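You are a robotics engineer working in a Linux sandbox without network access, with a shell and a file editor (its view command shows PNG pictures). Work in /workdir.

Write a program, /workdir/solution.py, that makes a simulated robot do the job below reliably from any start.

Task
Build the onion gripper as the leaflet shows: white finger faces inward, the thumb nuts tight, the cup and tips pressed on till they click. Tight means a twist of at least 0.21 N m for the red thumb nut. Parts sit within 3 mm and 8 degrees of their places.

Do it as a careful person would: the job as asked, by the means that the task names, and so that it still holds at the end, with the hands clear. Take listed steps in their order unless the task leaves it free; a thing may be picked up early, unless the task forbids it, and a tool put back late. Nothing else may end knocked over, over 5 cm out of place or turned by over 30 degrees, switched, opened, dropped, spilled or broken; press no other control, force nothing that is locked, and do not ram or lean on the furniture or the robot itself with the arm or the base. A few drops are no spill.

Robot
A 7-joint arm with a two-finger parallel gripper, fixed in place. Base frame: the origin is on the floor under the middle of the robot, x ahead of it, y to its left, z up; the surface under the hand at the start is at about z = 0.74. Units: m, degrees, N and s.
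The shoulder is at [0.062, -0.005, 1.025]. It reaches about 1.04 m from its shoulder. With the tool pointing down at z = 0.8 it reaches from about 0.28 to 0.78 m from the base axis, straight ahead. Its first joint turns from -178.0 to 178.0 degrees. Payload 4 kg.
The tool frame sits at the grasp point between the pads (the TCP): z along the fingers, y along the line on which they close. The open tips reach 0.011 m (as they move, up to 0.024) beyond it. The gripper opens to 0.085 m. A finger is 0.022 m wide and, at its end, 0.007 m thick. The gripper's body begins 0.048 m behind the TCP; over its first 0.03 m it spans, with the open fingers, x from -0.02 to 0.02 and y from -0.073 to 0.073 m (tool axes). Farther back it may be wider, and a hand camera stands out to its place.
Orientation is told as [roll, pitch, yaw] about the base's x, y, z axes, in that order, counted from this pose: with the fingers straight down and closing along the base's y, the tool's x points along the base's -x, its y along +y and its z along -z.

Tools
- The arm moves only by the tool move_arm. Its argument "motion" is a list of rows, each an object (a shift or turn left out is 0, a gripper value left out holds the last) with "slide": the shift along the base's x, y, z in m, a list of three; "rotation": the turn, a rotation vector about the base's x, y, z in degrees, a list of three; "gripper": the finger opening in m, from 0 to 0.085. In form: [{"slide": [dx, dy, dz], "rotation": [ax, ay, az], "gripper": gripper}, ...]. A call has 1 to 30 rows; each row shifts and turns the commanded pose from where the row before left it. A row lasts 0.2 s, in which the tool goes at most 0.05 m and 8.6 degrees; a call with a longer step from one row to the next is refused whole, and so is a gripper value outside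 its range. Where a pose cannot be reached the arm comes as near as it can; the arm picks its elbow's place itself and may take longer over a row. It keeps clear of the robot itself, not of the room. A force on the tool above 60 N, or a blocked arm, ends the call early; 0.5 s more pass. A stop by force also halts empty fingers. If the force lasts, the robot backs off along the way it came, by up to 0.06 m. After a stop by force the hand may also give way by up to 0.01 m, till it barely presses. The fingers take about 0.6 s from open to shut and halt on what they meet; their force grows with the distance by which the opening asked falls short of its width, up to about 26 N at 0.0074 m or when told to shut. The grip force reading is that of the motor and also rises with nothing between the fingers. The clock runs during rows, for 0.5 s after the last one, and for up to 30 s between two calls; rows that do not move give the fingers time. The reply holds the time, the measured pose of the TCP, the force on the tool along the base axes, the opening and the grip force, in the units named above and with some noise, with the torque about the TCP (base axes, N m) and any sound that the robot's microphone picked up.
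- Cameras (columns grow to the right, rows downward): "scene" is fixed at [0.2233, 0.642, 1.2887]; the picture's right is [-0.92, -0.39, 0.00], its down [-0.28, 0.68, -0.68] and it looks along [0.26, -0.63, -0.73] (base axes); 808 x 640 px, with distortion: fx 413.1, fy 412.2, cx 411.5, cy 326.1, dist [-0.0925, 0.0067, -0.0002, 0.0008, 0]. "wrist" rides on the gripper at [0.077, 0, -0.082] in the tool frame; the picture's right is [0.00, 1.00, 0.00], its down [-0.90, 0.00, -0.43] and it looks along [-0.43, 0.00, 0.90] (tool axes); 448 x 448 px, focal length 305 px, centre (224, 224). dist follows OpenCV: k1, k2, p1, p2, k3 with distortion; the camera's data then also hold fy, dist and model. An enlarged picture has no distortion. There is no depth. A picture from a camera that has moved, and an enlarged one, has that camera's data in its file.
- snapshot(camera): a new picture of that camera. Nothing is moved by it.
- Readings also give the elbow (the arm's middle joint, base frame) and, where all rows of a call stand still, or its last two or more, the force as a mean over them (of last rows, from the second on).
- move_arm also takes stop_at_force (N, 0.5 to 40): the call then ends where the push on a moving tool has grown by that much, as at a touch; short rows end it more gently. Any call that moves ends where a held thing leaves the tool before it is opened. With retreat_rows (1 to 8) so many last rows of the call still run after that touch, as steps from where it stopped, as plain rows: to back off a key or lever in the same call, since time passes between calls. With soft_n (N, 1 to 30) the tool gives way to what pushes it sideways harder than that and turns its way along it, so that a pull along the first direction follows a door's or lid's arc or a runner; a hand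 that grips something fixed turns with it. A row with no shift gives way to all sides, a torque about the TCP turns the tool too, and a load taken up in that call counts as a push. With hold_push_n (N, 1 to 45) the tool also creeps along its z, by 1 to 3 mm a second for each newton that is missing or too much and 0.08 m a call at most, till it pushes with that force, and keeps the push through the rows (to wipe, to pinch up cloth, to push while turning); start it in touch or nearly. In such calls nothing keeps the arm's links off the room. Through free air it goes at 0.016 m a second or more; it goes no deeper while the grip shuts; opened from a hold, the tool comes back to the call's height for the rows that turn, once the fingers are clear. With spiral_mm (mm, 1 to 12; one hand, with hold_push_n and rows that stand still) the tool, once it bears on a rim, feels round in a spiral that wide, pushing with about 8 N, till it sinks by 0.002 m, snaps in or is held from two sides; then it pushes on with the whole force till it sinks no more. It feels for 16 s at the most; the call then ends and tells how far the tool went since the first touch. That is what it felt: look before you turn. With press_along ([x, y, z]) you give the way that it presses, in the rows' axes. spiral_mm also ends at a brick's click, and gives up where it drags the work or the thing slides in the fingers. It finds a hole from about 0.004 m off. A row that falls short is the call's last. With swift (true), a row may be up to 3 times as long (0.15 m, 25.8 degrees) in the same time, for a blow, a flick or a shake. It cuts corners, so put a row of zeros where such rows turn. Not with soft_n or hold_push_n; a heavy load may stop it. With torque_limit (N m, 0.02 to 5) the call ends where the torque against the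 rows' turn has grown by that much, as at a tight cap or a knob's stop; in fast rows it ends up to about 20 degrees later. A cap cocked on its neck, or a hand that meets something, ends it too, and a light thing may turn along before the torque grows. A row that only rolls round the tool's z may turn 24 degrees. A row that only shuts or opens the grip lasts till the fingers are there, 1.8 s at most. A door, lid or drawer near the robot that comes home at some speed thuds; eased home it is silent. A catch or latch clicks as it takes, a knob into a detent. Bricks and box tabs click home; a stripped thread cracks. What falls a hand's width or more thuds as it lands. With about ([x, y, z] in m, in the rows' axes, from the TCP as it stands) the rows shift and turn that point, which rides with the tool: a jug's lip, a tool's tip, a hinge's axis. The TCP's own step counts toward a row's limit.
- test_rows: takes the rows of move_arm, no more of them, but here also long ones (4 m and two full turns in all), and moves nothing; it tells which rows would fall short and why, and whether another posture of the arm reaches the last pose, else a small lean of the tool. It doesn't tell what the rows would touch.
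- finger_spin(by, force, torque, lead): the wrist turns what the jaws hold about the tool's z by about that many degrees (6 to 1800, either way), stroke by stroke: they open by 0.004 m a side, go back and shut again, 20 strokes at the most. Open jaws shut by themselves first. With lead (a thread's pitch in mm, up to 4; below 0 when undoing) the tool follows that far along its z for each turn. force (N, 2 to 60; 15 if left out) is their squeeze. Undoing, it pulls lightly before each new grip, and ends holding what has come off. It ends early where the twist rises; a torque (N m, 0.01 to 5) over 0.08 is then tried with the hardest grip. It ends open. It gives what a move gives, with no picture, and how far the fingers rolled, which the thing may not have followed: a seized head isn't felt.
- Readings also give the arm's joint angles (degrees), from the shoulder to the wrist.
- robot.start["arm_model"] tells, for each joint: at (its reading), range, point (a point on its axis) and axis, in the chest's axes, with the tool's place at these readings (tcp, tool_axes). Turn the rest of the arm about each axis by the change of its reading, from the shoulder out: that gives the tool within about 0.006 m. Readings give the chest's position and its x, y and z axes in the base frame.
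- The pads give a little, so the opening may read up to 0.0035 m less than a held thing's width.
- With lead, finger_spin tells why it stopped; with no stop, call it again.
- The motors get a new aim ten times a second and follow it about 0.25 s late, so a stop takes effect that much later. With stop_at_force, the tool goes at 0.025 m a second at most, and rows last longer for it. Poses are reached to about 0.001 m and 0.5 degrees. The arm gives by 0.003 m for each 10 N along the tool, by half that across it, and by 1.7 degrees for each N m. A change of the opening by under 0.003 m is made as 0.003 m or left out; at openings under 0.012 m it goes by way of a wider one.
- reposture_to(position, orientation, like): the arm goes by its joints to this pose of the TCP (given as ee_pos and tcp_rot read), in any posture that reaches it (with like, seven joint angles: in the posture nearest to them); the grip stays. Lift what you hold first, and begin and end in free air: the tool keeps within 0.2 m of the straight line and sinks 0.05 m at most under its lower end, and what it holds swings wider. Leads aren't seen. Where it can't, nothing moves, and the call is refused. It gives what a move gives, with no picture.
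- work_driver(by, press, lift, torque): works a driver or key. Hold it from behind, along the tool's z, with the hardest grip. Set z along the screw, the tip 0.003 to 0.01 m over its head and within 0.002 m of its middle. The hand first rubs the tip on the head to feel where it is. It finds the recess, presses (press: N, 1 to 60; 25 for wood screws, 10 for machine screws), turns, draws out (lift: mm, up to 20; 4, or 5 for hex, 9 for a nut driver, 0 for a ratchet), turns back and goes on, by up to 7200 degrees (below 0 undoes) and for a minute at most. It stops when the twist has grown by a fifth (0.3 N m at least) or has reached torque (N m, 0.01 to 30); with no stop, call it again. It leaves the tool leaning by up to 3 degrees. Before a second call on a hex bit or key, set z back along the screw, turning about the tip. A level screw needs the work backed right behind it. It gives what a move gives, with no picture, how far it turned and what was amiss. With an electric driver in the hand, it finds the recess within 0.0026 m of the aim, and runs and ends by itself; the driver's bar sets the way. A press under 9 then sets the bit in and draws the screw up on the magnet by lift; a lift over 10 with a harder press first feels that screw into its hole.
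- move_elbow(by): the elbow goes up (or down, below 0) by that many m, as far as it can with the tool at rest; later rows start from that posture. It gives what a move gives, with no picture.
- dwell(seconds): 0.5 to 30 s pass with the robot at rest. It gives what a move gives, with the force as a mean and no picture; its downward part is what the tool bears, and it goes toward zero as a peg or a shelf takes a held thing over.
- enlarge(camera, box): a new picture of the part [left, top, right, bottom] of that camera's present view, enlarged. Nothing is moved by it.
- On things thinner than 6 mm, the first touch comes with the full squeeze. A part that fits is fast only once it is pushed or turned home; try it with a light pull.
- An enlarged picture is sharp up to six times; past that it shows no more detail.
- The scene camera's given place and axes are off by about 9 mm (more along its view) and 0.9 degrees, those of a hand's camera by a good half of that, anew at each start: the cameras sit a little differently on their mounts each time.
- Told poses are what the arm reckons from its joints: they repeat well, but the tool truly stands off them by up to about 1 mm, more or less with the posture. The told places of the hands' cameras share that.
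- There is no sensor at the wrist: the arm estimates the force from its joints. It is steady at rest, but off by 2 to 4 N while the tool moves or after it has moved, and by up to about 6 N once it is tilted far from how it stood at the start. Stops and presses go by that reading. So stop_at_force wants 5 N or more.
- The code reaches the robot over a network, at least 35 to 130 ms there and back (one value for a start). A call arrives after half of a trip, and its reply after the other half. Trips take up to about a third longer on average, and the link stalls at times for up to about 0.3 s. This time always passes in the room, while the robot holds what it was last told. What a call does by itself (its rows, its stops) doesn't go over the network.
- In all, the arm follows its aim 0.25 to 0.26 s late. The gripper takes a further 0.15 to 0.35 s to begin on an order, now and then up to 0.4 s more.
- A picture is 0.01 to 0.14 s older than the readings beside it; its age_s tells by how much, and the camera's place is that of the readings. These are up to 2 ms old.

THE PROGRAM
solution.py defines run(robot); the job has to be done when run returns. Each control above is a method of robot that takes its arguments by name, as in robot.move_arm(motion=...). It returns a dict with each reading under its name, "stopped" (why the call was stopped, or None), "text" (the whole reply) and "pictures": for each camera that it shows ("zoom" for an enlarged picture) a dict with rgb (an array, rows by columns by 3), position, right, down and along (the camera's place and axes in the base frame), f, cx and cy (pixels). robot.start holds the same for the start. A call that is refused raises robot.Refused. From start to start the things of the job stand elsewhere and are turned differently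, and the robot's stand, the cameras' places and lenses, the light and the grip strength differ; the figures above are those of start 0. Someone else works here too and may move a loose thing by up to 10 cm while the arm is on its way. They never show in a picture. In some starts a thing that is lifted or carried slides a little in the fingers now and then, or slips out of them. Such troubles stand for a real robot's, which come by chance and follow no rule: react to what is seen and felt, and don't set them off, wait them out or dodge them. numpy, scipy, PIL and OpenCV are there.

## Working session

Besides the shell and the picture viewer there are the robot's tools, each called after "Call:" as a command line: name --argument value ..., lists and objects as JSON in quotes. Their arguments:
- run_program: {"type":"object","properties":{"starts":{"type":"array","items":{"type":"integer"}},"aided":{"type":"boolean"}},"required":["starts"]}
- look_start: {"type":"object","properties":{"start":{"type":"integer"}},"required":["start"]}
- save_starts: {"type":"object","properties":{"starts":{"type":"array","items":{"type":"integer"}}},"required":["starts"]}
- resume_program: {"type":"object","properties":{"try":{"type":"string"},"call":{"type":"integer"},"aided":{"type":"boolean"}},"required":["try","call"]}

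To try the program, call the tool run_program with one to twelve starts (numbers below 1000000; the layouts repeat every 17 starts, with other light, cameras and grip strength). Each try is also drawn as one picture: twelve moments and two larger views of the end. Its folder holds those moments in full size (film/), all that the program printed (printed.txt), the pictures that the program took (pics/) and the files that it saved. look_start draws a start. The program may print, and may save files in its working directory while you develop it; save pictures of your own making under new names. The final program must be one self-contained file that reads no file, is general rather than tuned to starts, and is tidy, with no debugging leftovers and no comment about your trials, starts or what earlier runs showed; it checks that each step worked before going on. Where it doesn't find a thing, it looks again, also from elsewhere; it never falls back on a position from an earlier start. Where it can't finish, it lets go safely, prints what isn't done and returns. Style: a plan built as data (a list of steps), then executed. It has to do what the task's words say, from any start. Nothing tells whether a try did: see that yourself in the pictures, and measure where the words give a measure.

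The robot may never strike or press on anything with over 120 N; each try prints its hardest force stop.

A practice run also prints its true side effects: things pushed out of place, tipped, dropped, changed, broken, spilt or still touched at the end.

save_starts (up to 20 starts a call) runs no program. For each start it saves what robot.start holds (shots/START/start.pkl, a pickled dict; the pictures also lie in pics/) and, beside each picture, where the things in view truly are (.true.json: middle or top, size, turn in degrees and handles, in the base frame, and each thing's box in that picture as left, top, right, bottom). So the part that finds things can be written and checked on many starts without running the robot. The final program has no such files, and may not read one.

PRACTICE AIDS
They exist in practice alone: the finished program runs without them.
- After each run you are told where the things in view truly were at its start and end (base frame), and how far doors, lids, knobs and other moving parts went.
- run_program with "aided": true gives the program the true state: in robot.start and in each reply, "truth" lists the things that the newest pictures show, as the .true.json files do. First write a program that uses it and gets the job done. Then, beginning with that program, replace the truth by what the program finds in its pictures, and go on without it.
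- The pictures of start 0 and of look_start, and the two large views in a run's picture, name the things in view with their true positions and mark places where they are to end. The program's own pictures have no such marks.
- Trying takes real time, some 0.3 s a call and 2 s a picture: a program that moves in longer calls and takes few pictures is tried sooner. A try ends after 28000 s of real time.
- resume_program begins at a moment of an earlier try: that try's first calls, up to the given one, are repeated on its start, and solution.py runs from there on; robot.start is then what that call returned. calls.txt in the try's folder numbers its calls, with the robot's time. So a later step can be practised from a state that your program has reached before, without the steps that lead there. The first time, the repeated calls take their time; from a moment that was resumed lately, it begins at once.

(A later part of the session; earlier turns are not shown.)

```bash
cd /workdir/dev; cat a_head.py b_shapes.py c_vision.py
```

```text
"""Builds the onion gripper from its kit, in the order of the leaflet."""
from copy import copy
from dataclasses import dataclass, field, replace

import cv2
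import numpy as np
from scipy.ndimage import gaussian_filter1d
from scipy.optimize import least_squares
from scipy.spatial.transform import Rotation

MM = 0.001


# ---------------------------------------------------------------- poses

def turn(x=0.0, y=0.0, z=0.0):
    """The matrix of a rotation vector given in degrees."""
    return cv2.Rodrigues(np.radians([x, y, z]))[0]


def frame(position=(0, 0, 0), rotation=None):
    pose = np.eye(4)
    pose[:3, 3] = position
    if rotation is not None:
        pose[:3, :3] = rotation
    return pose


def standing(x, y, z, yaw=0.0):
    return frame((x, y, z), turn(z=yaw))


def shifted(pose, x=0.0, y=0.0, z=0.0):
    return frame((x, y, z)) @ pose


def nudged(pose, step):
    """The pose shifted (mm) and turned (degrees) along its own axes."""
    return pose @ frame(np.asarray(step[:3]) * MM, turn(*step[3:]))


def carry(pose, points):
    return np.asarray(points, float) @ pose[:3, :3].T + pose[:3, 3]


def inverse(pose):
    return frame(-pose[:3, 3] @ pose[:3, :3], pose[:3, :3].T)


def turn_between(a, b):
    return Rotation.from_matrix(b[:3, :3] @ a[:3, :3].T).as_rotvec(degrees=True)


def offset(a, b):
    """The nudge that takes pose a to pose b."""
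    change = inverse(a) @ b
    return np.append(change[:3, 3] / MM, turn_between(np.eye(4), change))


def yaw_of(pose):
    return np.degrees(np.arctan2(pose[1, 0], pose[0, 0]))


def lean_of(pose):
    return np.degrees(np.arccos(np.clip(pose[2, 2], -1, 1)))


def bearing(point):
    return np.degrees(np.arctan2(point[1], point[0]))


def heading(angle):
    return np.array([np.cos(np.radians(angle)), np.sin(np.radians(angle)), 0.0])


def wrap(angle, period=360.0):
    return (angle + period / 2) % period - period / 2


def apart(a, b):
    """The level distance between two poses."""
    return float(np.linalg.norm(a[:2, 3] - b[:2, 3]))


# ---------------------------------------------------------------- the kit (mm)

def circle(radius, z, x=0.0, y=0.0, count=32):
    a = np.linspace(0, 2 * np.pi, count, endpoint=False)
    return np.stack([x + radius * np.cos(a), y + radius * np.sin(a), np.full(count, z)], 1) * MM


def oblong(length, width, z, x=0.0, y=0.0, corner=0.05):
    a = np.radians(np.add.outer([0, 90, 180, 270], np.linspace(0, 90, 5))).ravel()
    sx, sy = np.repeat([1, -1, -1, 1], 5), np.repeat([1, 1, -1, -1], 5)
    return np.stack([x + sx * (length / 2 - corner) + corner * np.cos(a),
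                     y + sy * (width / 2 - corner) + corner * np.sin(a), np.full(20, z)], 1) * MM


def lathe(*profile):
    return np.vstack([circle(radius, z) for radius, z in profile])


def block(length, width, bottom, top, corner):
    return np.vstack([oblong(length, width, z, corner=corner) for z in (bottom, top)])


def fourfold(points):
    return [points @ turn(z=a).T for a in (0, 90, 180, 270)]


@dataclass
class Shape:
    """A part's look: convex solids, the rims of its holes and patches of another colour.

    `rings` (weight, height, inner and outer radius) tell where its colour shows and where it doesn't.
    """
    colour: str
    solids: list
    rings: list
    holes: list = field(default_factory=list)
    patches: list = field(default_factory=list)
    rims: list = field(default_factory=list)
    mirrors: bool = False
    above: float = -1             # what lies below this height is hidden


@dataclass(eq=False)
class Kind:
    """A kind of part. Lengths are in mm, heights are counted from its foot."""
    name: str
    count: int
    shape: Shape
    height: float
    radius: float                 # of its footprint, round the rectangle `half`
    half: tuple = (0, 0)
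    period: float = 0             # it looks the same after a turn by this angle; 0: round
    width: float = 0              # between the pads
    tips: float = 0               # the height of the fingertips in the grip


PALM = Kind('palm', 1, Shape(
    'teal', [oblong(150, 150, 36, corner=8)], [(0.5, 36, 18, 34), (0.5, 36, 66, 74), (-1, 36, 110, 120)],
    fourfold(oblong(21, 27, 36, x=50)) + [circle(8.5, 36)]), 36, 8, (67, 67), 90)
STEM = Kind('stem', 1, Shape(
    'brass', [lathe((6.5, 0), (7.5, 1), (7.5, 12)), lathe((16, 12), (16, 26)), lathe((8, 26), (8, 54)),
              lathe((5, 54), (5, 60.8), (3.8, 62))],
    [(0.7, 24, 9, 14), (0.3, 54, 0, 6), (-0.7, 20, 22, 26)],
    rims=[circle(16, 26), circle(8, 54), circle(3.8, 62)], mirrors=True), 62, 16, width=16, tips=39)
SLEEVE = Kind('sleeve', 4, Shape(
    'white', [lathe((8, 0.3), (8, 14))], [(1, 14, 4.5, 7), (-0.5, 14, 0, 2.5), (-0.5, 12, 11, 14)],
    patches=[circle(8.2, 14)], rims=[circle(7.6, 14), circle(3.52, 14)], mirrors=True), 14, 8, width=16, tips=3.5)
FINGER = Kind('finger', 4, Shape(
    'blue', [block(25, 19, 0, 12, 1), np.vstack([block(32, 26, 13, 25, 2), block(30, 24, 12, 26, 1)]),
             np.vstack([oblong(21.6, 16.6, 26, corner=2), oblong(19.4, 14.4, 84.5, corner=2),
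                        oblong(17.4, 12.4, 85.5, corner=1)]), lathe((5, 85), (5, 92.8), (3.8, 94))],
    [(0.6, 24, 9, 13), (0.4, 88, 0, 6), (-0.7, 20, 25, 29)],
    patches=[np.vstack([oblong(19, 1, 38, y=-9), oblong(19, 1, 84, y=-8)])]), 94, 3, (13, 10), 180, 20, 62)
PLATE = Kind('plate', 1, Shape(
    'grey', [oblong(150, 150, 6, corner=8)], [(1, 6, 15, 36), (-1, 6, 0, 9)],
    rims=fourfold(oblong(19.6, 24.6, 6, x=50)) + fourfold(circle(3.75, 6, 58, 58)) + [circle(11.75, 6)],
    mirrors=True), 6, 8, (67, 67), 90, 63.25, -5)
NUT = Kind('nut', 4, Shape(
    'red', [lathe((13.55, 4), (13.55, 16))], [(1, 16, 5, 12), (-0.7, 12, 19, 23)], [circle(3.3, 16)]),
    16, 14, width=27, tips=5)
CUP = Kind('cup', 1, Shape(
    'green', [lathe((14, 0), (14, 9)), lathe((12.5, 10), (16.5, 13.6), (12.5, 17)),
              lathe((12.5, 17.3), (16.5, 20.8), (12.5, 24.3)), lathe((12.5, 23.5), (17.5, 29), (17.5, 29.5))],
    [(1, 27, 0, 14), (-0.7, 22, 23, 27)]), 30, 17.5, width=35, tips=8)
TIP = Kind('tip', 4, Shape(
    'orange', [lathe((11.6, 0), (11.6, 15.5), (10.8, 18.5), (9.2, 21), (5.5, 23), (1, 23.8))],
    [(1, 14, 0, 10), (-0.7, 12, 16, 20)]), 24, 11.6, width=23, tips=6)

STUD = Kind('stud', 4, Shape(
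    'grey', [lathe((3, 36), (3, 67.2), (2.2, 68))], [], rims=[circle(2.2, 68)], mirrors=True, above=57), 68, 3)
STEM_TOP = replace(STEM, shape=replace(STEM.shape, solids=STEM.shape.solids[2:], above=34))
FINGER_TOP = replace(FINGER, shape=replace(FINGER.shape, solids=FINGER.shape.solids[2:], above=45))
KINDS = (STEM, SLEEVE, FINGER, PLATE, NUT, CUP, TIP)
CORNERS = [(58, 58), (-58, 58), (-58, -58), (58, -58)]

TRAY_FLOOR = 4 * MM               # above the table
RAIL_TOP = 18 * MM


@dataclass(eq=False)
class Thing:
    kind: Kind
    pose: np.ndarray


# ---------------------------------------------------------------- pictures

HUES = {'teal': (182, 17, 0.25), 'blue': (215, 16, 0.40), 'green': (135, 25, 0.28),
        'red': (357, 14, 0.40), 'orange': (27, 13, 0.42), 'brass': (38, 15, 0.40)}
SIDE, HOLE, RIM = range(3)
EDGE_WEIGHT = 0.1                 # neighbouring points of an edge share their errors


def likeness(rgb, colour):
    """How well each pixel has that colour, from 0 to 1."""
    hsv = cv2.cvtColor(np.ascontiguousarray(rgb, np.float32), cv2.COLOR_RGB2HSV)
    hue, saturation, value = hsv[..., 0], hsv[..., 1], hsv[..., 2]
    if colour not in HUES:
        return np.clip((0.42 - saturation) / 0.1, 0, 1) * np.clip((value - 0.25) / 0.1, 0, 1)
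    middle, spread, pale = HUES[colour]
    return (np.clip((spread - np.abs(wrap(hue - middle))) / 8 + 0.5, 0, 1)
            * np.clip((saturation - pale) / 0.16 + 0.5, 0, 1) * np.clip((value - 0.1) / 0.06, 0, 1))


class View:
    """A picture with its camera; `mount` corrects the camera's told pose."""

    def __init__(self, picture, mount=np.eye(4), balance=(1.0, 1.0, 1.0)):
        axes = np.stack([picture['right'], picture['down'], picture['along']], 1)
        self.told = frame(picture['position'], Rotation.from_matrix(axes).as_matrix())
        self.pose = self.told @ mount
        self.f, self.centre = picture['f'], np.array([picture['cx'], picture['cy']])
        rgb = np.asarray(picture['rgb'], np.float32) / 255 * np.float32(balance)
        if picture.get('dist') is not None:
            lens = np.array([[self.f, 0, self.centre[0]], [0, picture.get('fy', self.f), self.centre[1]], [0, 0, 1]])
            rgb = cv2.undistort(rgb, lens, np.asarray(picture['dist'], float))
        self.rgb = rgb
        self.size = np.array(rgb.shape[1::-1])
        self.open = np.pad(np.ones(self.size[::-1] - 10, np.uint8), 5)

    def behind(self, solids):
        """This view without what the solids hide."""
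        view = copy(self)
        view.open = self.open.copy()
        for solid in solids:
            corners = cv2.convexHull(np.clip(self.project(solid), -5000, 5000).astype(np.int32))
            cv2.fillConvexPoly(view.open, corners, 0)
            cv2.polylines(view.open, [corners], True, 0, 6)
        return view

    def shows(self, pixels):
        column, row = np.clip(pixels, 0, self.size - 1).astype(int).T
        return self.open[row, column] > 0

    def project(self, points, pose=None):
        local = carry(inverse(self.pose if pose is None else pose), points)
        return self.f * local[..., :2] / np.maximum(local[..., 2:], 1e-3) + self.centre

    def on_level(self, pixel, z):
        ray = self.pose[:3, :3] @ np.append((np.asarray(pixel) - self.centre) / self.f, 1)
        return self.pose[:3, 3] + ray * (z - self.pose[2, 3]) / min(ray[2], -1e-3)

    def pixels_per_mm(self, point):
        return self.f * MM / max(carry(inverse(self.pose), point)[2], 0.02)

    def inside(self, pixels, margin=0):
        return np.all((pixels > margin) & (pixels < self.size - margin), axis=-1)

    def sample(self, pixels, image=None):
        grid = (np.asarray(pixels) - 0.5).astype(np.float32)
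        return cv2.remap(self.rgb if image is None else image, grid[..., 0], grid[..., 1], cv2.INTER_LINEAR)


def depth_in(polygon, pixels):
    """How far each pixel lies within a convex polygon (below 0: outside)."""
    sides = np.diff(polygon, axis=0, append=polygon[:1])
    inward = sides[:, ::-1] * [-1, 1] / (np.hypot(*sides.T)[:, None] + 1e-9)
    return (pixels @ inward.T - np.sum(inward * polygon, 1)).min(1)


def hull_of(view, pose, points):
    pixels = view.project(carry(pose, points))
    order = cv2.convexHull(pixels.astype(np.float32), returnPoints=False).ravel()
    return points[order], pixels[order]


def outline(view, shape, pose):
    """Points on the part's visible edges, their outward normals in the picture, and the sort of each edge."""
    solids = [hull_of(view, pose, solid) for solid in shape.solids]
    loops = ([(SIDE, *solid) for solid in solids] + [(HOLE, *hull_of(view, pose, hole)) for hole in shape.holes]
             + [(RIM, *hull_of(view, pose, rim)) for rim in shape.rims])
    patches = [hull_of(view, pose, patch)[1] for patch in shape.patches]
    found = []
    for k, (sort, corners, pixels) in enumerate(loops):
        following = np.arange(1, len(pixels) + 1) % len(pixels)
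        sides = pixels[following] - pixels
        lengths = np.hypot(*sides.T) + 1e-9
        ends = np.cumsum(lengths)
        count = int(min(max(ends[-1] / 3, 12), 160))
        along = (np.arange(count) + 0.5) * ends[-1] / count
        side = np.searchsorted(ends, along)
        points = corners[side] + (1 - (ends[side] - along) / lengths[side])[:, None] * (corners[following] - corners)[side]
        at = view.project(carry(pose, points))
        normals = sides[side, ::-1] * [1, -1] / lengths[side, None] * (-1 if sort == HOLE else 1)
        keep = view.shows(at) & (points[:, 2] > shape.above * MM)
        for j, (others, other) in enumerate(solids):
            if (sort == SIDE and j != k) or (sort == RIM and others[:, 2].max() > corners[0, 2] + 1e-4):
                keep &= depth_in(other, at) < -1
        for patch in patches if sort == SIDE else ():
            keep &= depth_in(patch, at) < -3
        found.append((points[keep], normals[keep], np.full(keep.sum(), sort)))
    return [np.concatenate(column) for column in zip(*found)]


def find_edges(view, shape, pose, reach):
    """The picture's edges within `reach` mm of the outline: model points, normals, pixels, points tried."""
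    points, normals, sort = outline(view, shape, pose)
    if not len(points):
        return points, normals, normals, 0
    at, sort = view.project(carry(pose, points)), sort[:, None]
    span = max(2.0, reach * view.pixels_per_mm(pose[:3, 3]))
    steps = np.arange(-np.ceil(span) - 4, np.ceil(span) + 4.1, 0.5)
    line = at[:, None] + steps[:, None] * normals[:, None]
    across = normals[:, None, ::-1] * [1, -1]
    profile = sum(view.sample(line + k * across) for k in (-1, 0, 1)) / 3
    slope = gaussian_filter1d(profile, 1.8, axis=1, order=1)
    strength, gate = np.linalg.norm(slope, axis=2), 1.0
    if not shape.mirrors:
        like = likeness(profile, shape.colour)
        darkening = np.maximum(-slope.mean(2), 0) * 1.7
        strength = np.where(sort == HOLE, darkening, strength)
        gate = np.roll(like, 7, 1) * np.where(sort == SIDE, 1 - np.roll(like, -7, 1), 1)
    peak = (strength >= np.roll(strength, 1, 1)) & (strength > np.roll(strength, -1, 1))
    score = strength * gate * peak * (np.abs(steps) <= span) * view.inside(line, 2)
    best = np.clip((score * (1 - 0.4 * np.abs(steps) / span)).argmax(1), 1, len(steps) - 2)
    rows = np.arange(len(at))
    before, top, after = (strength[rows, best + k] for k in (-1, 0, 1))
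    shift = steps[best] + 0.25 * np.clip((before - after) / (before - 2 * top + after - 1e-9), -1, 1)
    good = score[rows, best] > 0.006
    return points[good], normals[good], (at + shift[:, None] * normals)[good], len(at)


def misfit(view, edges, pose, camera=None):
    """How far (mm) each found edge lies from the outline of the part at that pose."""
    points, normals, pixels, _ = edges
    gap = np.sum((view.project(carry(pose, points), camera) - pixels) * normals, 1)
    return gap / view.pixels_per_mm(pose[:3, 3])


def misfit_slopes(view, edges, pose):
    """How the misfit changes as the part is nudged."""
    points, normals, _, _ = edges
    relative = inverse(view.pose) @ pose
    local = carry(relative, points)
    pull = np.column_stack([normals, -np.sum(normals * local[:, :2], 1) / local[:, 2]]) * view.f / local[:, 2:]
    pull = pull @ relative[:3, :3] / view.pixels_per_mm(pose[:3, 3])
    return np.hstack([pull * MM, np.radians(np.cross(points, pull))])


def soften(residuals, scale):
    """Residuals reshaped so that their squares follow a Cauchy loss."""
    return np.sign(residuals) * np.sqrt(np.log1p((residuals / scale) ** 2))


def solve_pose(sights, guess, freedom, scale=0.25, start=None):
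    """The pose that best fits the edges found in some views.

    `freedom` tells how far each of the pose's six values may plausibly be off; 0 holds it fixed.
    """
    freedom = np.asarray(freedom, float)
    free = freedom > 0
    values = offset(guess, guess if start is None else start) * free
    for _ in range(8):
        pose = nudged(guess, values)
        gaps = np.concatenate([misfit(view, edges, pose) for view, edges in sights])
        slopes = np.vstack([misfit_slopes(view, edges, pose) for view, edges in sights])[:, free]
        weighted = slopes.T * EDGE_WEIGHT / (scale ** 2 + gaps ** 2)
        step = np.linalg.solve(weighted @ slopes + np.diag(freedom[free] ** -2),
                               weighted @ gaps + values[free] / freedom[free] ** 2)
        values[free] -= step
        if np.abs(step).max() < 0.02:
            break
    return nudged(guess, values)


def fit(view, shape, guess, freedom, reaches=(3.0, 1.5, 0.8)):
    """Fits a pose to the picture's edges; returns it with the share of the outline that agrees."""
    pose = guess
    for reach in reaches:
        edges = find_edges(view, shape, pose, reach)
        if len(edges[0]) < 12:
            return guess, 0.0
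        pose = solve_pose([(view, edges)], guess, freedom, reach / 3, pose)
    near = max(0.5, 1 / view.pixels_per_mm(pose[:3, 3]))
    return pose, np.sum(np.abs(misfit(view, edges, pose)) < near) / edges[3]
```

```bash
cd /workdir/dev; cat d_seek.py e_arm.py
```

```text
# ---------------------------------------------------------------- finding parts

def evidence(view, colour):
    """A picture that is high where the colour shows; for white and grey, the brightness."""
    if colour in HUES:
        return likeness(view.rgb, colour)
    bright = view.rgb.mean(2) / np.percentile(view.rgb.mean(2), 90)
    return (bright * (0.3 + 0.7 * likeness(view.rgb, colour))).astype(np.float32)


def likely_places(view, kind, level, centre, radius):
    """The places on that level, near the centre, where the part's colour pattern shows; the best first."""
    cell = {PALM: 3.0, PLATE: 3.0, SLEEVE: 1.25}.get(kind, 2.0)
    count = int((radius / MM + kind.shape.rings[-1][3]) / cell)
    lens = np.array([[view.f, 0, view.centre[0] - 0.5], [0, view.f, view.centre[1] - 0.5], [0, 0, 1]])
    corner = np.asarray(centre) - count * cell * MM

    def from_above(image, height):
        grid = np.array([[cell * MM, 0, corner[0]], [0, cell * MM, corner[1]], [0, 0, level + height * MM], [0, 0, 1]])
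        return cv2.warpPerspective(image, lens @ inverse(view.pose)[:3] @ grid, (2 * count + 1,) * 2,
                                   flags=cv2.INTER_LINEAR | cv2.WARP_INVERSE_MAP)

    image, score = evidence(view, kind.shape.colour), 0
    for weight, height, inner, outer in kind.shape.rings:
        span = np.arange(-int(outer / cell), int(outer / cell) + 1) * cell
        ring = np.hypot(*np.meshgrid(span, span))
        ring = ((ring >= inner) & (ring <= outer)).astype(np.float32)
        score = score + weight * cv2.filter2D(from_above(image, height), -1, ring / ring.sum())
    score = cv2.GaussianBlur(score, (0, 0), 1.5 / cell) * from_above(view.open, kind.height / 2)
    peaks = score == cv2.dilate(score, np.ones((int(15 / cell) | 1,) * 2, np.uint8))
    rows, columns = np.nonzero(peaks & (score > (0.4 if kind.shape.colour in HUES else 0.1)))
    places = (corner + np.column_stack([columns, rows]) * cell * MM)[np.argsort(-score[rows, columns])]
    return places[np.linalg.norm(places - centre, axis=1) < radius][:kind.count + 6]


def square_yaw(view, kind, place):
    """The yaw of the palm or the plate, from the four openings round its middle."""
    angles = np.radians(np.arange(0, 360, 3))
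    ring = np.stack([circle(radius, kind.height, count=120) for radius in (46, 50, 54)])
    values = view.sample(view.project(carry(place, ring)), evidence(view, kind.shape.colour)).mean(0)
    return np.degrees(np.angle(-np.sum(values * np.exp(4j * angles)))) / 4


def locate(view, kind, near, radius, freedom):
    """The palm or the plate within the radius of a pose: its pose, with the nearest yaw, and the agreement."""
    fits = [(near, 0.0)]
    for x, y in likely_places(view, kind, near[2, 3], near[:2, 3], radius)[:3]:
        yaw = square_yaw(view, kind, standing(x, y, near[2, 3]))
        guess = standing(x, y, near[2, 3], yaw_of(near) + wrap(yaw - yaw_of(near), 90))
        fits.append(fit(view, kind.shape, guess, freedom, (8, 4, 2, 1)))
        if fits[-1][1] > 0.8:
            break
    return max(fits, key=lambda result: result[1])


def face_shows(view, pose):
    """Above 0 if the picture bears out the finger's white face at its -y side, below 0 if at the other."""
    grid = np.stack([[(x, 0, z) for x in (-6, -3, 0, 3, 6)] for z in (48, 55, 62, 69, 76)]).astype(float)
    ray = carry(inverse(pose), view.pose[:3, 3]) - [0, 0, 0.06]
    side = np.sign(ray[1])
    pixels = view.project(carry(pose, (grid + [0, side * 8.5, 0]) * MM))
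    blue = likeness(view.sample(pixels), 'blue').mean()
    return side * (2 * blue - 1) * abs(ray[1]) / np.linalg.norm(ray)


def face_forward(views, pose):
    """The finger's pose, turned round if its white face is at the other side."""
    return pose if sum(face_shows(view, pose) for view in views) >= 0 else nudged(pose, [0, 0, 0, 0, 0, 180])


def seek(view, kind, level, centre, radius):
    """All parts of a kind that stand on about that level, near the centre."""
    found = []
    freedom = [8, 8, 1, 0, 0, 15 if kind.period else 0]
    for x, y in likely_places(view, kind, level, centre, radius):
        place = standing(x, y, level)
        if any(apart(place, thing.pose) < (2 * kind.radius + kind.half[1]) * MM for thing in found):
            continue
        yaws = {0: [0], 180: range(0, 180, 30)}.get(kind.period) or [square_yaw(view, kind, place)]
        fits = [fit(view, kind.shape, standing(x, y, level, yaw), freedom, (5, 2.5, 1.5)) for yaw in yaws]
        pose, agreement = max(fits, key=lambda result: result[1])
        if kind is FINGER:
            pose, agreement = fit(view, kind.shape, face_forward([view], pose), freedom, (2, 1.2))
        if agreement > 0.6:
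            found.append(Thing(kind, pose))
            found[-1].q = agreement
    return found


# ---------------------------------------------------------------- the arm

FINGERS_DOWN = np.diag([-1.0, 1.0, -1.0])
CAMERA = frame((0.077, 0, -0.082), np.array([[0, -0.903, -0.43], [1, 0, 0], [0, -0.43, 0.903]]))
CAMERA_LEAN = 25.5                # the tool's lean at which its camera looks straight down
SHOULDER = np.array([0.06, 0, 1.025])
WRIST_TO_TCP = 0.3095
WIDE_OPEN = 0.085


class Setback(Exception):
    """A step did not work as meant."""


def hand(position, yaw, lean=0.0):
    """A tool pose. At yaw 0 the camera is at the -x side; `lean` points the fingers towards that side."""
    return frame(position, turn(z=yaw) @ turn(y=lean) @ FINGERS_DOWN)


def hand_yaw(tool):
    return bearing(tool[:3, 1]) - 90


def wrist_of(tool):
    return tool[:3, 3] - WRIST_TO_TCP * tool[:3, 2] - SHOULDER


def winding(tool):
    """The tool's yaw against the arm's direction; the last joint's ends lie near 0 and 360."""
    return (hand_yaw(tool) - bearing(wrist_of(tool))) % 360


def reachable(tool):
    return 0.28 < np.linalg.norm(wrist_of(tool)) < 0.716 and 25 < winding(tool) < 335


def tip_reach(opening):
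    """How far the fingertips stand out beyond the TCP; they swing on an arc."""
    return np.sqrt(0.0575 ** 2 - (opening / 2 - 0.0055) ** 2) - 0.0333


def gripper_solids(opening):
    """The hand as convex solids in the tool frame: the eight of the fingers, then body, camera and box."""
    gap, tip = opening / 2 / MM, tip_reach(opening) / MM
    knuckle = 63 + 10 * opening / WIDE_OPEN

    def prism(half_width, corners):
        return np.array([(x, y, z) for x in (-half_width, half_width) for y, z in corners]) * MM

    def box(xs, ys, zs):
        return np.array([(x, y, z) for x in xs for y in ys for z in zs]) * MM

    finger = [box((-11, 11), (gap, gap + 7), (tip - 38, tip)),
              box((-9, 9), (gap + 7, gap + 14), (tip - 42, tip - 4)),
              prism(19.5, [(gap + 2, tip - 38), (gap + 13, tip - 38), (gap + 15, tip - 46), (20, -78), (6, -78)]),
              prism(13.5, [(gap + 14, tip - 42), (gap + 27, tip - 45.5), (gap + 31, tip - 49),
                           (knuckle, -66), (knuckle, -88), (gap + 14, -60)])]
    return (finger + [solid * [1, -1, 1] for solid in finger]
            + [box((-20, 20), (-35, 35), (-85, -48)), box((60, 106), (-17, 17), (-120, -74)),
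               box((-76, -38), (-19, 19), (-125, -76))])


def between(a, b, share):
    rotation = Rotation.from_matrix(b[:3, :3] @ a[:3, :3].T).as_rotvec() * share
    return frame(a[:3, 3] + share * (b[:3, 3] - a[:3, 3]), Rotation.from_rotvec(rotation).as_matrix() @ a[:3, :3])


def straight(a, b, step=0.035):
    """Poses from a (left out) to b, a row apart."""
    count = int(max(np.linalg.norm(b[:3, 3] - a[:3, 3]) / step, np.linalg.norm(turn_between(a, b)) / 8)) + 1
    return [between(a, b, (k + 1) / count) for k in range(count)]


class Arm:
    """Moves the tool. `tool` is its measured pose, `aim` the commanded one."""

    def __init__(self, robot):
        self.robot = robot
        self.read(robot.start)
        self.aim = self.tool.copy()
        self.held = None              # the part in the hand, with its pose in the tool's frame

    def read(self, reply):
        self.reply = reply
        rotation = Rotation.from_euler('xyz', reply['tcp_rot'], degrees=True).as_matrix()
        self.tool = frame(reply['ee_pos'], rotation @ FINGERS_DOWN)
        self.opening = reply['grip_width']
        self.force = np.array(reply['contact_force'], float)
        self.stopped = reply['stopped']

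    def command(self, rows, **options):
        """Runs rows; tells whether they ran to their end."""
        self.read(self.robot.move_arm(motion=rows, **options))
        if self.held and (self.opening < 0.4 * self.held.kind.width * MM or 'left the tool' in str(self.stopped)):
            kind, self.held, self.aim = self.held.kind, None, self.tool.copy()
            raise Setback('the %s slipped out of the hand' % kind.name)
        return not self.stopped

    def follow(self, poses, opening=None, **options):
        """Goes through the poses, a row each; tells whether it got to the last."""
        for first in range(0, len(poses), 30):
            rows = []
            for pose in poses[first:first + 30]:
                rows.append({'slide': (pose[:3, 3] - self.aim[:3, 3]).tolist(),
                             'rotation': turn_between(self.aim, pose).tolist()})
                self.aim = pose
            if opening is not None:
                rows[0]['gripper'] = float(opening)
            done = self.command(rows, **options)
            astray = np.linalg.norm(self.aim[:3, 3] - self.tool[:3, 3]) > 0.004
            self.aim = between(self.aim, self.tool, 1.0 if astray or not done else 0.3)
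            if not done:
                return False
        return True

    def move(self, pose, step=0.035, **options):
        return self.follow(straight(self.aim, pose, step), **options)

    def must_follow(self, poses, **options):
        if not self.follow(poses, **options):
            raise Setback('the arm stopped: %s' % self.stopped)

    def settle(self, pose, within=0.45 * MM):
        """Moves to the pose and corrects what the joints' friction leaves over."""
        self.must_follow(straight(self.aim, pose, 0.012))
        for _ in range(4):
            miss, twist = pose[:3, 3] - self.tool[:3, 3], turn_between(self.tool, pose)
            if np.linalg.norm(miss * [1, 1, 0.5]) < within and np.linalg.norm(twist) < 0.5:
                break
            self.command([{'slide': (0.5 * miss).tolist(), 'rotation': (0.5 * twist).tolist()}])
        self.aim = between(pose, self.tool, 0.3)

    def swing(self, a, b):
        """Poses from a to b round the shoulder, turning the way that the last joint allows."""
        joint = self.reply['joint angles'][6] + 180
        start = joint + wrap(winding(a) - joint)
        round_by = wrap(bearing(wrist_of(b)) - bearing(wrist_of(a)))
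        turn_by = winding(b) - start + round_by
        level_b = frame(b[:3, 3], turn(z=-turn_by) @ b[:3, :3])
        radii = [np.linalg.norm(wrist_of(pose)[:2]) for pose in (a, b)]
        count = int(max(np.linalg.norm(b[:3, 3] - a[:3, 3]) / 0.033,
                        np.hypot(turn_by, np.linalg.norm(turn_between(a, level_b))) / 8)) + 1
        poses = []
        for share in np.arange(1, count + 1) / count:
            pose = between(a, level_b, share)
            pose[:3, :3] = turn(z=share * turn_by) @ pose[:3, :3]
            wrist = (radii[0] + share * (radii[1] - radii[0])) * heading(bearing(wrist_of(a)) + share * round_by)
            pose[:2, 3] += (wrist - wrist_of(pose))[:2]
            poses += straight(poses[-1] if poses else a, pose, 0.048)
        return poses

    def travel(self, pose, height, opening=None):
        """Goes up to the height, over, and down to the pose."""
        def raised(low):
            return shifted(low, z=max(0.0, height - low[2, 3]))

        a, b = raised(self.aim), raised(pose)
        up = straight(self.aim, a, 0.025) if a[2, 3] > self.aim[2, 3] else []
        down = straight(b, pose, 0.025) if b[2, 3] > pose[2, 3] else []
        if opening is not None and up:
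            self.must_follow(up)
            up = []
        self.must_follow(up + self.swing(a, b) + down, opening=opening)

    def twist(self, angle, centre=None, **options):
        """Turns the tool about the upright line through its TCP, or through the centre."""
        count = int(abs(angle) / (22.6 if centre is None else 8)) + 1
        pivot = frame(self.aim[:3, 3] if centre is None else centre)
        return self.follow([pivot @ standing(0, 0, 0, angle * (k + 1) / count) @ inverse(pivot) @ self.aim
                            for k in range(count)], **options)

    def feel_in(self, push, width):
        """Presses down and feels round in a spiral (mm) for the way in."""
        self.command([{}] * 3, hold_push_n=push, spiral_mm=width, press_along=[0, 0, -1])
        self.aim = self.tool.copy()

    def grip(self, opening):
        self.command([{'gripper': float(np.clip(opening, 0, WIDE_OPEN))}])
        return self.opening
```

```bash
cd /workdir/dev; cat f_bench.py g_grips.py
```

```text
# ---------------------------------------------------------------- what is known of the bench

def solids_of(things):
    return [carry(thing.pose, solid) for thing in things for solid in thing.kind.shape.solids]


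class Bench:
    """Looks at the bench with the hand's camera and keeps what it has found."""

    def __init__(self, robot, arm):
        self.robot, self.arm = robot, arm
        self.mount, self.balance = np.eye(4), np.ones(3)
        self.table = 0.74
        self.palm = None
        self.loose = []               # parts still to be fitted
        self.fitted = []              # parts on the palm, with poses in its frame

    def clear_height(self):
        """The TCP's height at which the fingertips pass over everything."""
        return self.table + 0.175

    def view_of(self, picture, past_held):
        """The picture as a view, without what the gripper's fingers and the held part hide."""
        view = View(picture, self.mount, self.balance)
        view.tool = view.told @ inverse(CAMERA)
        solids = gripper_solids(self.arm.opening)[:8] + solids_of([self.arm.held] if self.arm.held and past_held else [])
        return view.behind([carry(view.tool, solid) for solid in solids])

    def snapshot(self):
        return self.view_of(self.robot.snapshot(camera='wrist')['pictures']['wrist'], True)

    def close_up(self, kind, pose, margin=8, past_held=True):
        """An enlarged view of a part that is expected at the pose."""
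        points = np.vstack(kind.shape.solids)
        points[:, 2] = np.maximum(points[:, 2], kind.shape.above * MM)
        local = carry(inverse(self.arm.tool @ CAMERA @ self.mount) @ pose, points)
        pixels = 305 * local[:, :2] / local[:, 2:] + 224
        low, high = pixels.min(0), pixels.max(0)
        half = np.clip((high - low).max() / 2 + margin * MM * 305 / local[:, 2].min(), 38, 224)
        middle = np.clip((low + high) / 2, half, 448 - half)
        box = [int(v) for v in (*(middle - half), *(middle + half))]
        return self.view_of(self.robot.enlarge(camera='wrist', box=box)['pictures']['zoom'], past_held)

    def assembly(self):
        return [Thing(thing.kind, self.palm @ thing.pose) for thing in self.fitted]

    def obstacles(self, with_palm=True):
        studs = [Thing(STUD, self.palm @ standing(x * MM, y * MM, 0)) for x, y in CORNERS]
        return self.loose + self.assembly() + ([Thing(PALM, self.palm)] + studs if with_palm else [])

    def highest(self):
        """The height of the tallest thing on the bench."""
        return max([self.table + TRAY_FLOOR + FINGER.height * MM]
                   + [thing.pose[2, 3] + thing.kind.height * MM for thing in self.assembly()])

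    def screens(self, pose):
        """The tall parts that may hide something at the pose."""
        eye = (self.arm.tool @ CAMERA)[:2, 3]
        return solids_of(thing for thing in self.loose + self.assembly()
                         if thing.kind in (FINGER, STEM, CUP, TIP) and apart(thing.pose, pose) > 0.01
                         and np.linalg.norm(thing.pose[:2, 3] - eye) < np.linalg.norm(pose[:2, 3] - eye) + 0.01)

    def missing(self, kind):
        return kind.count - sum(thing.kind is kind for thing in self.fitted)

    def refresh(self, view, centre, radius):
        """Brings the list of the loose parts near the centre up to date."""
        def in_plain_view(thing):
            pixels = view.project(carry(thing.pose, np.vstack(thing.kind.shape.solids)))
            return np.linalg.norm(thing.pose[:2, 3] - centre) < radius - 0.005 and view.shows(pixels).all()

        for kind in KINDS:
            if not self.missing(kind):
                continue
            level = self.table + (RAIL_TOP if kind is PLATE else TRAY_FLOOR)
            found = [thing for thing in seek(view, kind, level, centre, radius)
                     if np.abs(carry(inverse(self.palm), thing.pose[:3, 3])[:2]).max() > 0.08]
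            self.loose = found + [old for old in self.loose if old.kind is not kind or not (
                in_plain_view(old) or any(apart(old.pose, new.pose) < 0.015 for new in found))]

    def find(self, kind):
        """The loose parts of a kind; looks for them if none is known."""
        def known():
            return [thing for thing in self.loose if thing.kind is kind]

        if not known():
            level = self.table + TRAY_FLOOR
            for place in self.hints(kind, level) + self.sweep():
                self.refresh(self.look_down(place), place, 0.22)
                note('looked for', kind.name, np.round(place, 3), [(t.kind.name, np.round(t.pose[:2, 3], 3).tolist()) for t in self.loose])
                if known():
                    break
            else:
                raise Setback('no %s was found' % kind.name)
        return known()

    def top_layer(self):
        """The palm or, once it is on, the plate, with its pose in the palm's frame."""
        return next((thing for thing in self.fitted if thing.kind is PLATE), Thing(PALM, np.eye(4)))

    def fit_top_layer(self, view, layer, palm, freedom, reaches):
        """Fits the palm or the plate in a view, past the parts that stand out of it."""
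        floor = (palm @ layer.pose)[2, 3] + layer.kind.height * MM
        solids = solids_of(Thing(thing.kind, palm @ thing.pose) for thing in self.fitted if thing.kind is not PLATE)
        solids = [np.maximum(solid, [-9, -9, floor]) for solid in solids if solid[:, 2].max() > floor]
        return fit(view.behind(solids), layer.kind.shape, palm @ layer.pose, freedom, reaches)

    def track_palm(self):
        """Brings the palm's pose up to date from where the hand is; returns by how much it changed."""
        view, layer = self.snapshot(), self.top_layer()
        pose, agreement = self.fit_top_layer(view, layer, self.palm, [5, 5, 1, 0, 0, 3], (4, 2, 1))
        palm = pose @ inverse(layer.pose)
        note('palm', np.round((palm[:3, 3] - self.palm[:3, 3]) / MM, 2), round(yaw_of(palm) - yaw_of(self.palm), 2), round(agreement, 2))
        if agreement < 0.5:
            raise Setback('the palm is not where it was')
        change, self.palm = apart(palm, self.palm), standing(*palm[:2, 3], self.table, yaw_of(palm))
        return change

    def look_down(self, point, height=0.3):
        """A view from straight above the point, or from as near to that as the arm reaches."""
        direction = bearing(np.append(point[:2], 0) - SHOULDER)
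        for back in np.arange(0.03, 0.4, 0.02):
            tool = hand((0, 0, 0), direction + 180, CAMERA_LEAN)
            eye = np.append(point[:2], self.table + height) - back * heading(direction)
            tool[:3, 3] = eye - (tool @ CAMERA)[:3, 3]
            if np.linalg.norm(wrist_of(tool)) < 0.71:
                break
        self.arm.travel(tool, self.clear_height(), WIDE_OPEN)
        return self.snapshot()

    def hints(self, kind, level):
        """Places where the scene camera shows something like that part."""
        view = View(self.robot.snapshot(camera='scene')['pictures']['scene'])
        places = likely_places(view, kind, level, (0.3, 0), 0.7)
        return [place for place in places if 0.3 < np.linalg.norm(place) < 1.0 and place[0] > 0][:kind.count + 1]

    def sweep(self):
        """Places to look from that cover the bench, the nearest to the palm first."""
        places = [radius * heading(angle)[:2] for radius in (0.5, 0.75) for angle in range(-75, 76, 25)]
        middle = self.arm.tool if self.palm is None else self.palm
        return sorted(places, key=lambda place: np.linalg.norm(place - middle[:2, 3]))

    def find_palm(self):
        for place in self.hints(PALM, self.table) + self.sweep():
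            for _ in range(2):
                view = self.look_down(place, 0.32)
                pale = view.rgb[(likeness(view.rgb, 'white') > 0.9)
                                & (view.rgb.mean(2) > np.percentile(view.rgb.mean(2), 80))]
                if len(pale):
                    self.balance = self.balance * pale.mean() / pale.mean(0)
                pose, agreement = locate(view, PALM, standing(*place, self.table), 0.22, [10, 10, 20, 1, 1, 5])
                if agreement > 0.7:
                    self.palm = standing(*pose[:3, 3], yaw_of(pose))
                    return
                if not agreement:
                    break
                place = pose[:2, 3]
        raise Setback('the palm was not found')

    def calibrate(self):
        """Finds how the camera sits on the hand, from views of the palm, and the table's height, by a touch."""
        direction = bearing(self.palm[:3, 3] - SHOULDER)
        sights = []
        for wind, lean, distance, aside in ((180, 0, 0.21, 0.06), (180, 0, 0.21, -0.06), (90, 0, 0.3, 0),
                                            (90, 0, 0.19, 0), (270, 0, 0.21, -0.05), (270, 0, 0.21, 0.05)):
            tool = hand((0, 0, 0), direction + wind, lean)
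            target = carry(tool @ CAMERA, [aside, -0.25 * distance, distance])
            tool[:3, 3] = carry(self.palm, [0, 0, PALM.height * MM]) - target
            while np.linalg.norm(wrist_of(tool)) > 0.71:
                tool = shifted(tool, *(-0.01 * heading(direction)))
            self.arm.travel(tool, self.table + 0.145)
            view = self.snapshot()
            pose, agreement = locate(view, PALM, self.palm, 0.04, [20, 20, 20, 2, 2, 3])
            if agreement > 0.6:
                sights.append((view, find_edges(view, PALM.shape, pose, 1.0)))
        if len(sights) < 4:
            raise Setback('the palm was not seen well enough to check the camera')
        self.solve_mount(sights)
        spot = min(carry(self.palm, fourfold(np.array([28, 28, PALM.height]) * MM)), key=np.linalg.norm)
        above = hand(spot + [0, 0, tip_reach(0) + 0.016], direction + 180)
        self.arm.travel(above, self.table + 0.13, 0.0)
        if self.arm.move(shifted(above, z=-0.04), 0.002, stop_at_force=7):
            raise Setback('the palm was not felt')
        self.table = self.palm[2, 3] = self.arm.tool[2, 3] - tip_reach(0) - PALM.height * MM
        self.arm.move(shifted(above, z=0.04))
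        self.solve_mount(sights)

    def solve_mount(self, sights):
        def poses(values):
            return nudged(np.eye(4), values[:6]), nudged(self.palm, [*values[6:8], 0, 0, 0, values[8]])

        def residuals(values):
            mount, palm = poses(values)
            gaps = [soften(misfit(view, edges, palm, view.told @ mount), 0.4) for view, edges in sights]
            return np.concatenate(gaps + [values / [2, 2, 2, 0.3, 0.3, 0.3, 30, 30, 10]])

        self.mount, self.palm = poses(least_squares(residuals, np.zeros(9), x_scale=1.0).x)

# ---------------------------------------------------------------- choosing a grip

def surface_points(solids, spacing=0.004):
    """Points along the lines between each solid's corners."""
    points = []
    for corners in solids:
        for k, a in enumerate(corners):
            for b in corners[k + 1:]:
                points.append(np.linspace(a, b, int(np.linalg.norm(b - a) / spacing) + 2))
    points = np.vstack(points)
    return points[np.unique(np.round(points / 0.002), axis=0, return_index=True)[1]]


def clearance(points, things):
    """The least distance from the points to the things, each taken as standing prisms."""
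    least = 0.05
    for thing in things:
        if np.min(np.linalg.norm(points[::20, :2] - thing.pose[:2, 3], axis=1)) > 0.05 + 2 * thing.kind.half[0] * MM:
            continue
        local = carry(inverse(thing.pose), points)
        for solid in thing.kind.shape.solids:
            if thing.kind.period:
                aside = np.linalg.norm(np.maximum(np.abs(local[:, :2]) - solid[:, :2].max(0), 0), axis=1)
            else:
                aside = np.linalg.norm(local[:, :2], axis=1) - solid[:, 0].max()
            least = min(least, np.maximum(aside, local[:, 2] - solid[:, 2].max()).min())
    return least


def grip_on(kind, yaw, lean):
    """The tool's pose in the frame of a part that it holds."""
    tool = hand((0, 0, 0), yaw, lean)
    along = tool[:3, 2]
    tip = 0.005 * along * [1, 1, 0] + [0, 0, kind.tips * MM + 0.011 * abs(np.sin(np.radians(lean)))]
    return frame(tip - tip_reach(kind.width * MM) * along, tool[:3, :3])


def plate_grip(yaw, lean, roll):
    """The tool's pose in the plate's frame, with one pad in the middle hole and one on the edge at +y."""
    rotation = turn(x=-roll) @ hand((0, 0, 0), 0, lean)[:3, :3]
    depth = min(11, 17 - PLATE.width * np.sin(np.radians(roll)) - 11 * np.sin(np.radians(abs(lean))))
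    inner_tip = np.array([0, 11.75, PLATE.height]) + rotation[:, 2] * depth
    inner_tip[0] -= rotation[0, 2] * min(depth, PLATE.height) / 2
    position = (inner_tip + rotation[:, 1] * PLATE.width / 2) * MM - rotation[:, 2] * tip_reach(PLATE.width * MM)
    return standing(0, 0, 0, yaw) @ frame(position, rotation)


def grips(kind):
    """The grips to choose from, as groups that differ in yaw only; each with its cost, the cheapest first."""
    if kind is PLATE:
        tilts = sorted(((lean, roll) for lean in (0, 2, -2, 4, -4, 7, -7) for roll in (0, 2, 4, 6, 8, 10, 12)),
                       key=lambda tilt: np.hypot(*tilt))
        return [(5 * np.hypot(*tilt), [plate_grip(yaw, *tilt) for yaw in range(0, 360, 90)]) for tilt in tilts]
    return [(abs(lean), [grip_on(kind, yaw, lean) for yaw in range(0, 360, 90 if kind.period else 15)])
            for lean in (0, 4, -4, 8, -8, 12, -12, 16, -16, 20, -20, 25, -25, 30, -30)]


def tilt_of(tool):
    """How far the tool is from pointing straight down."""
    return 180 - lean_of(tool)


def lifted(tool, height):
    return shifted(tool, z=max(0.0, height - tool[2, 3]))


def awkwardness(tool, height, hand_points, things):
    """The cost of working at this pose, which is come to from that height; infinite where it can't be done."""
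    if not (reachable(tool) and reachable(lifted(tool, height))):
        return np.inf
    points = carry(tool, hand_points)
    room = clearance(points[points[:, 2] < tool[2, 3] + 0.11], things)
    if room < 0.002:
        return np.inf
    return 3 * max(0.0, 0.012 - room) / MM + abs(winding(tool) - 180) / 20
```

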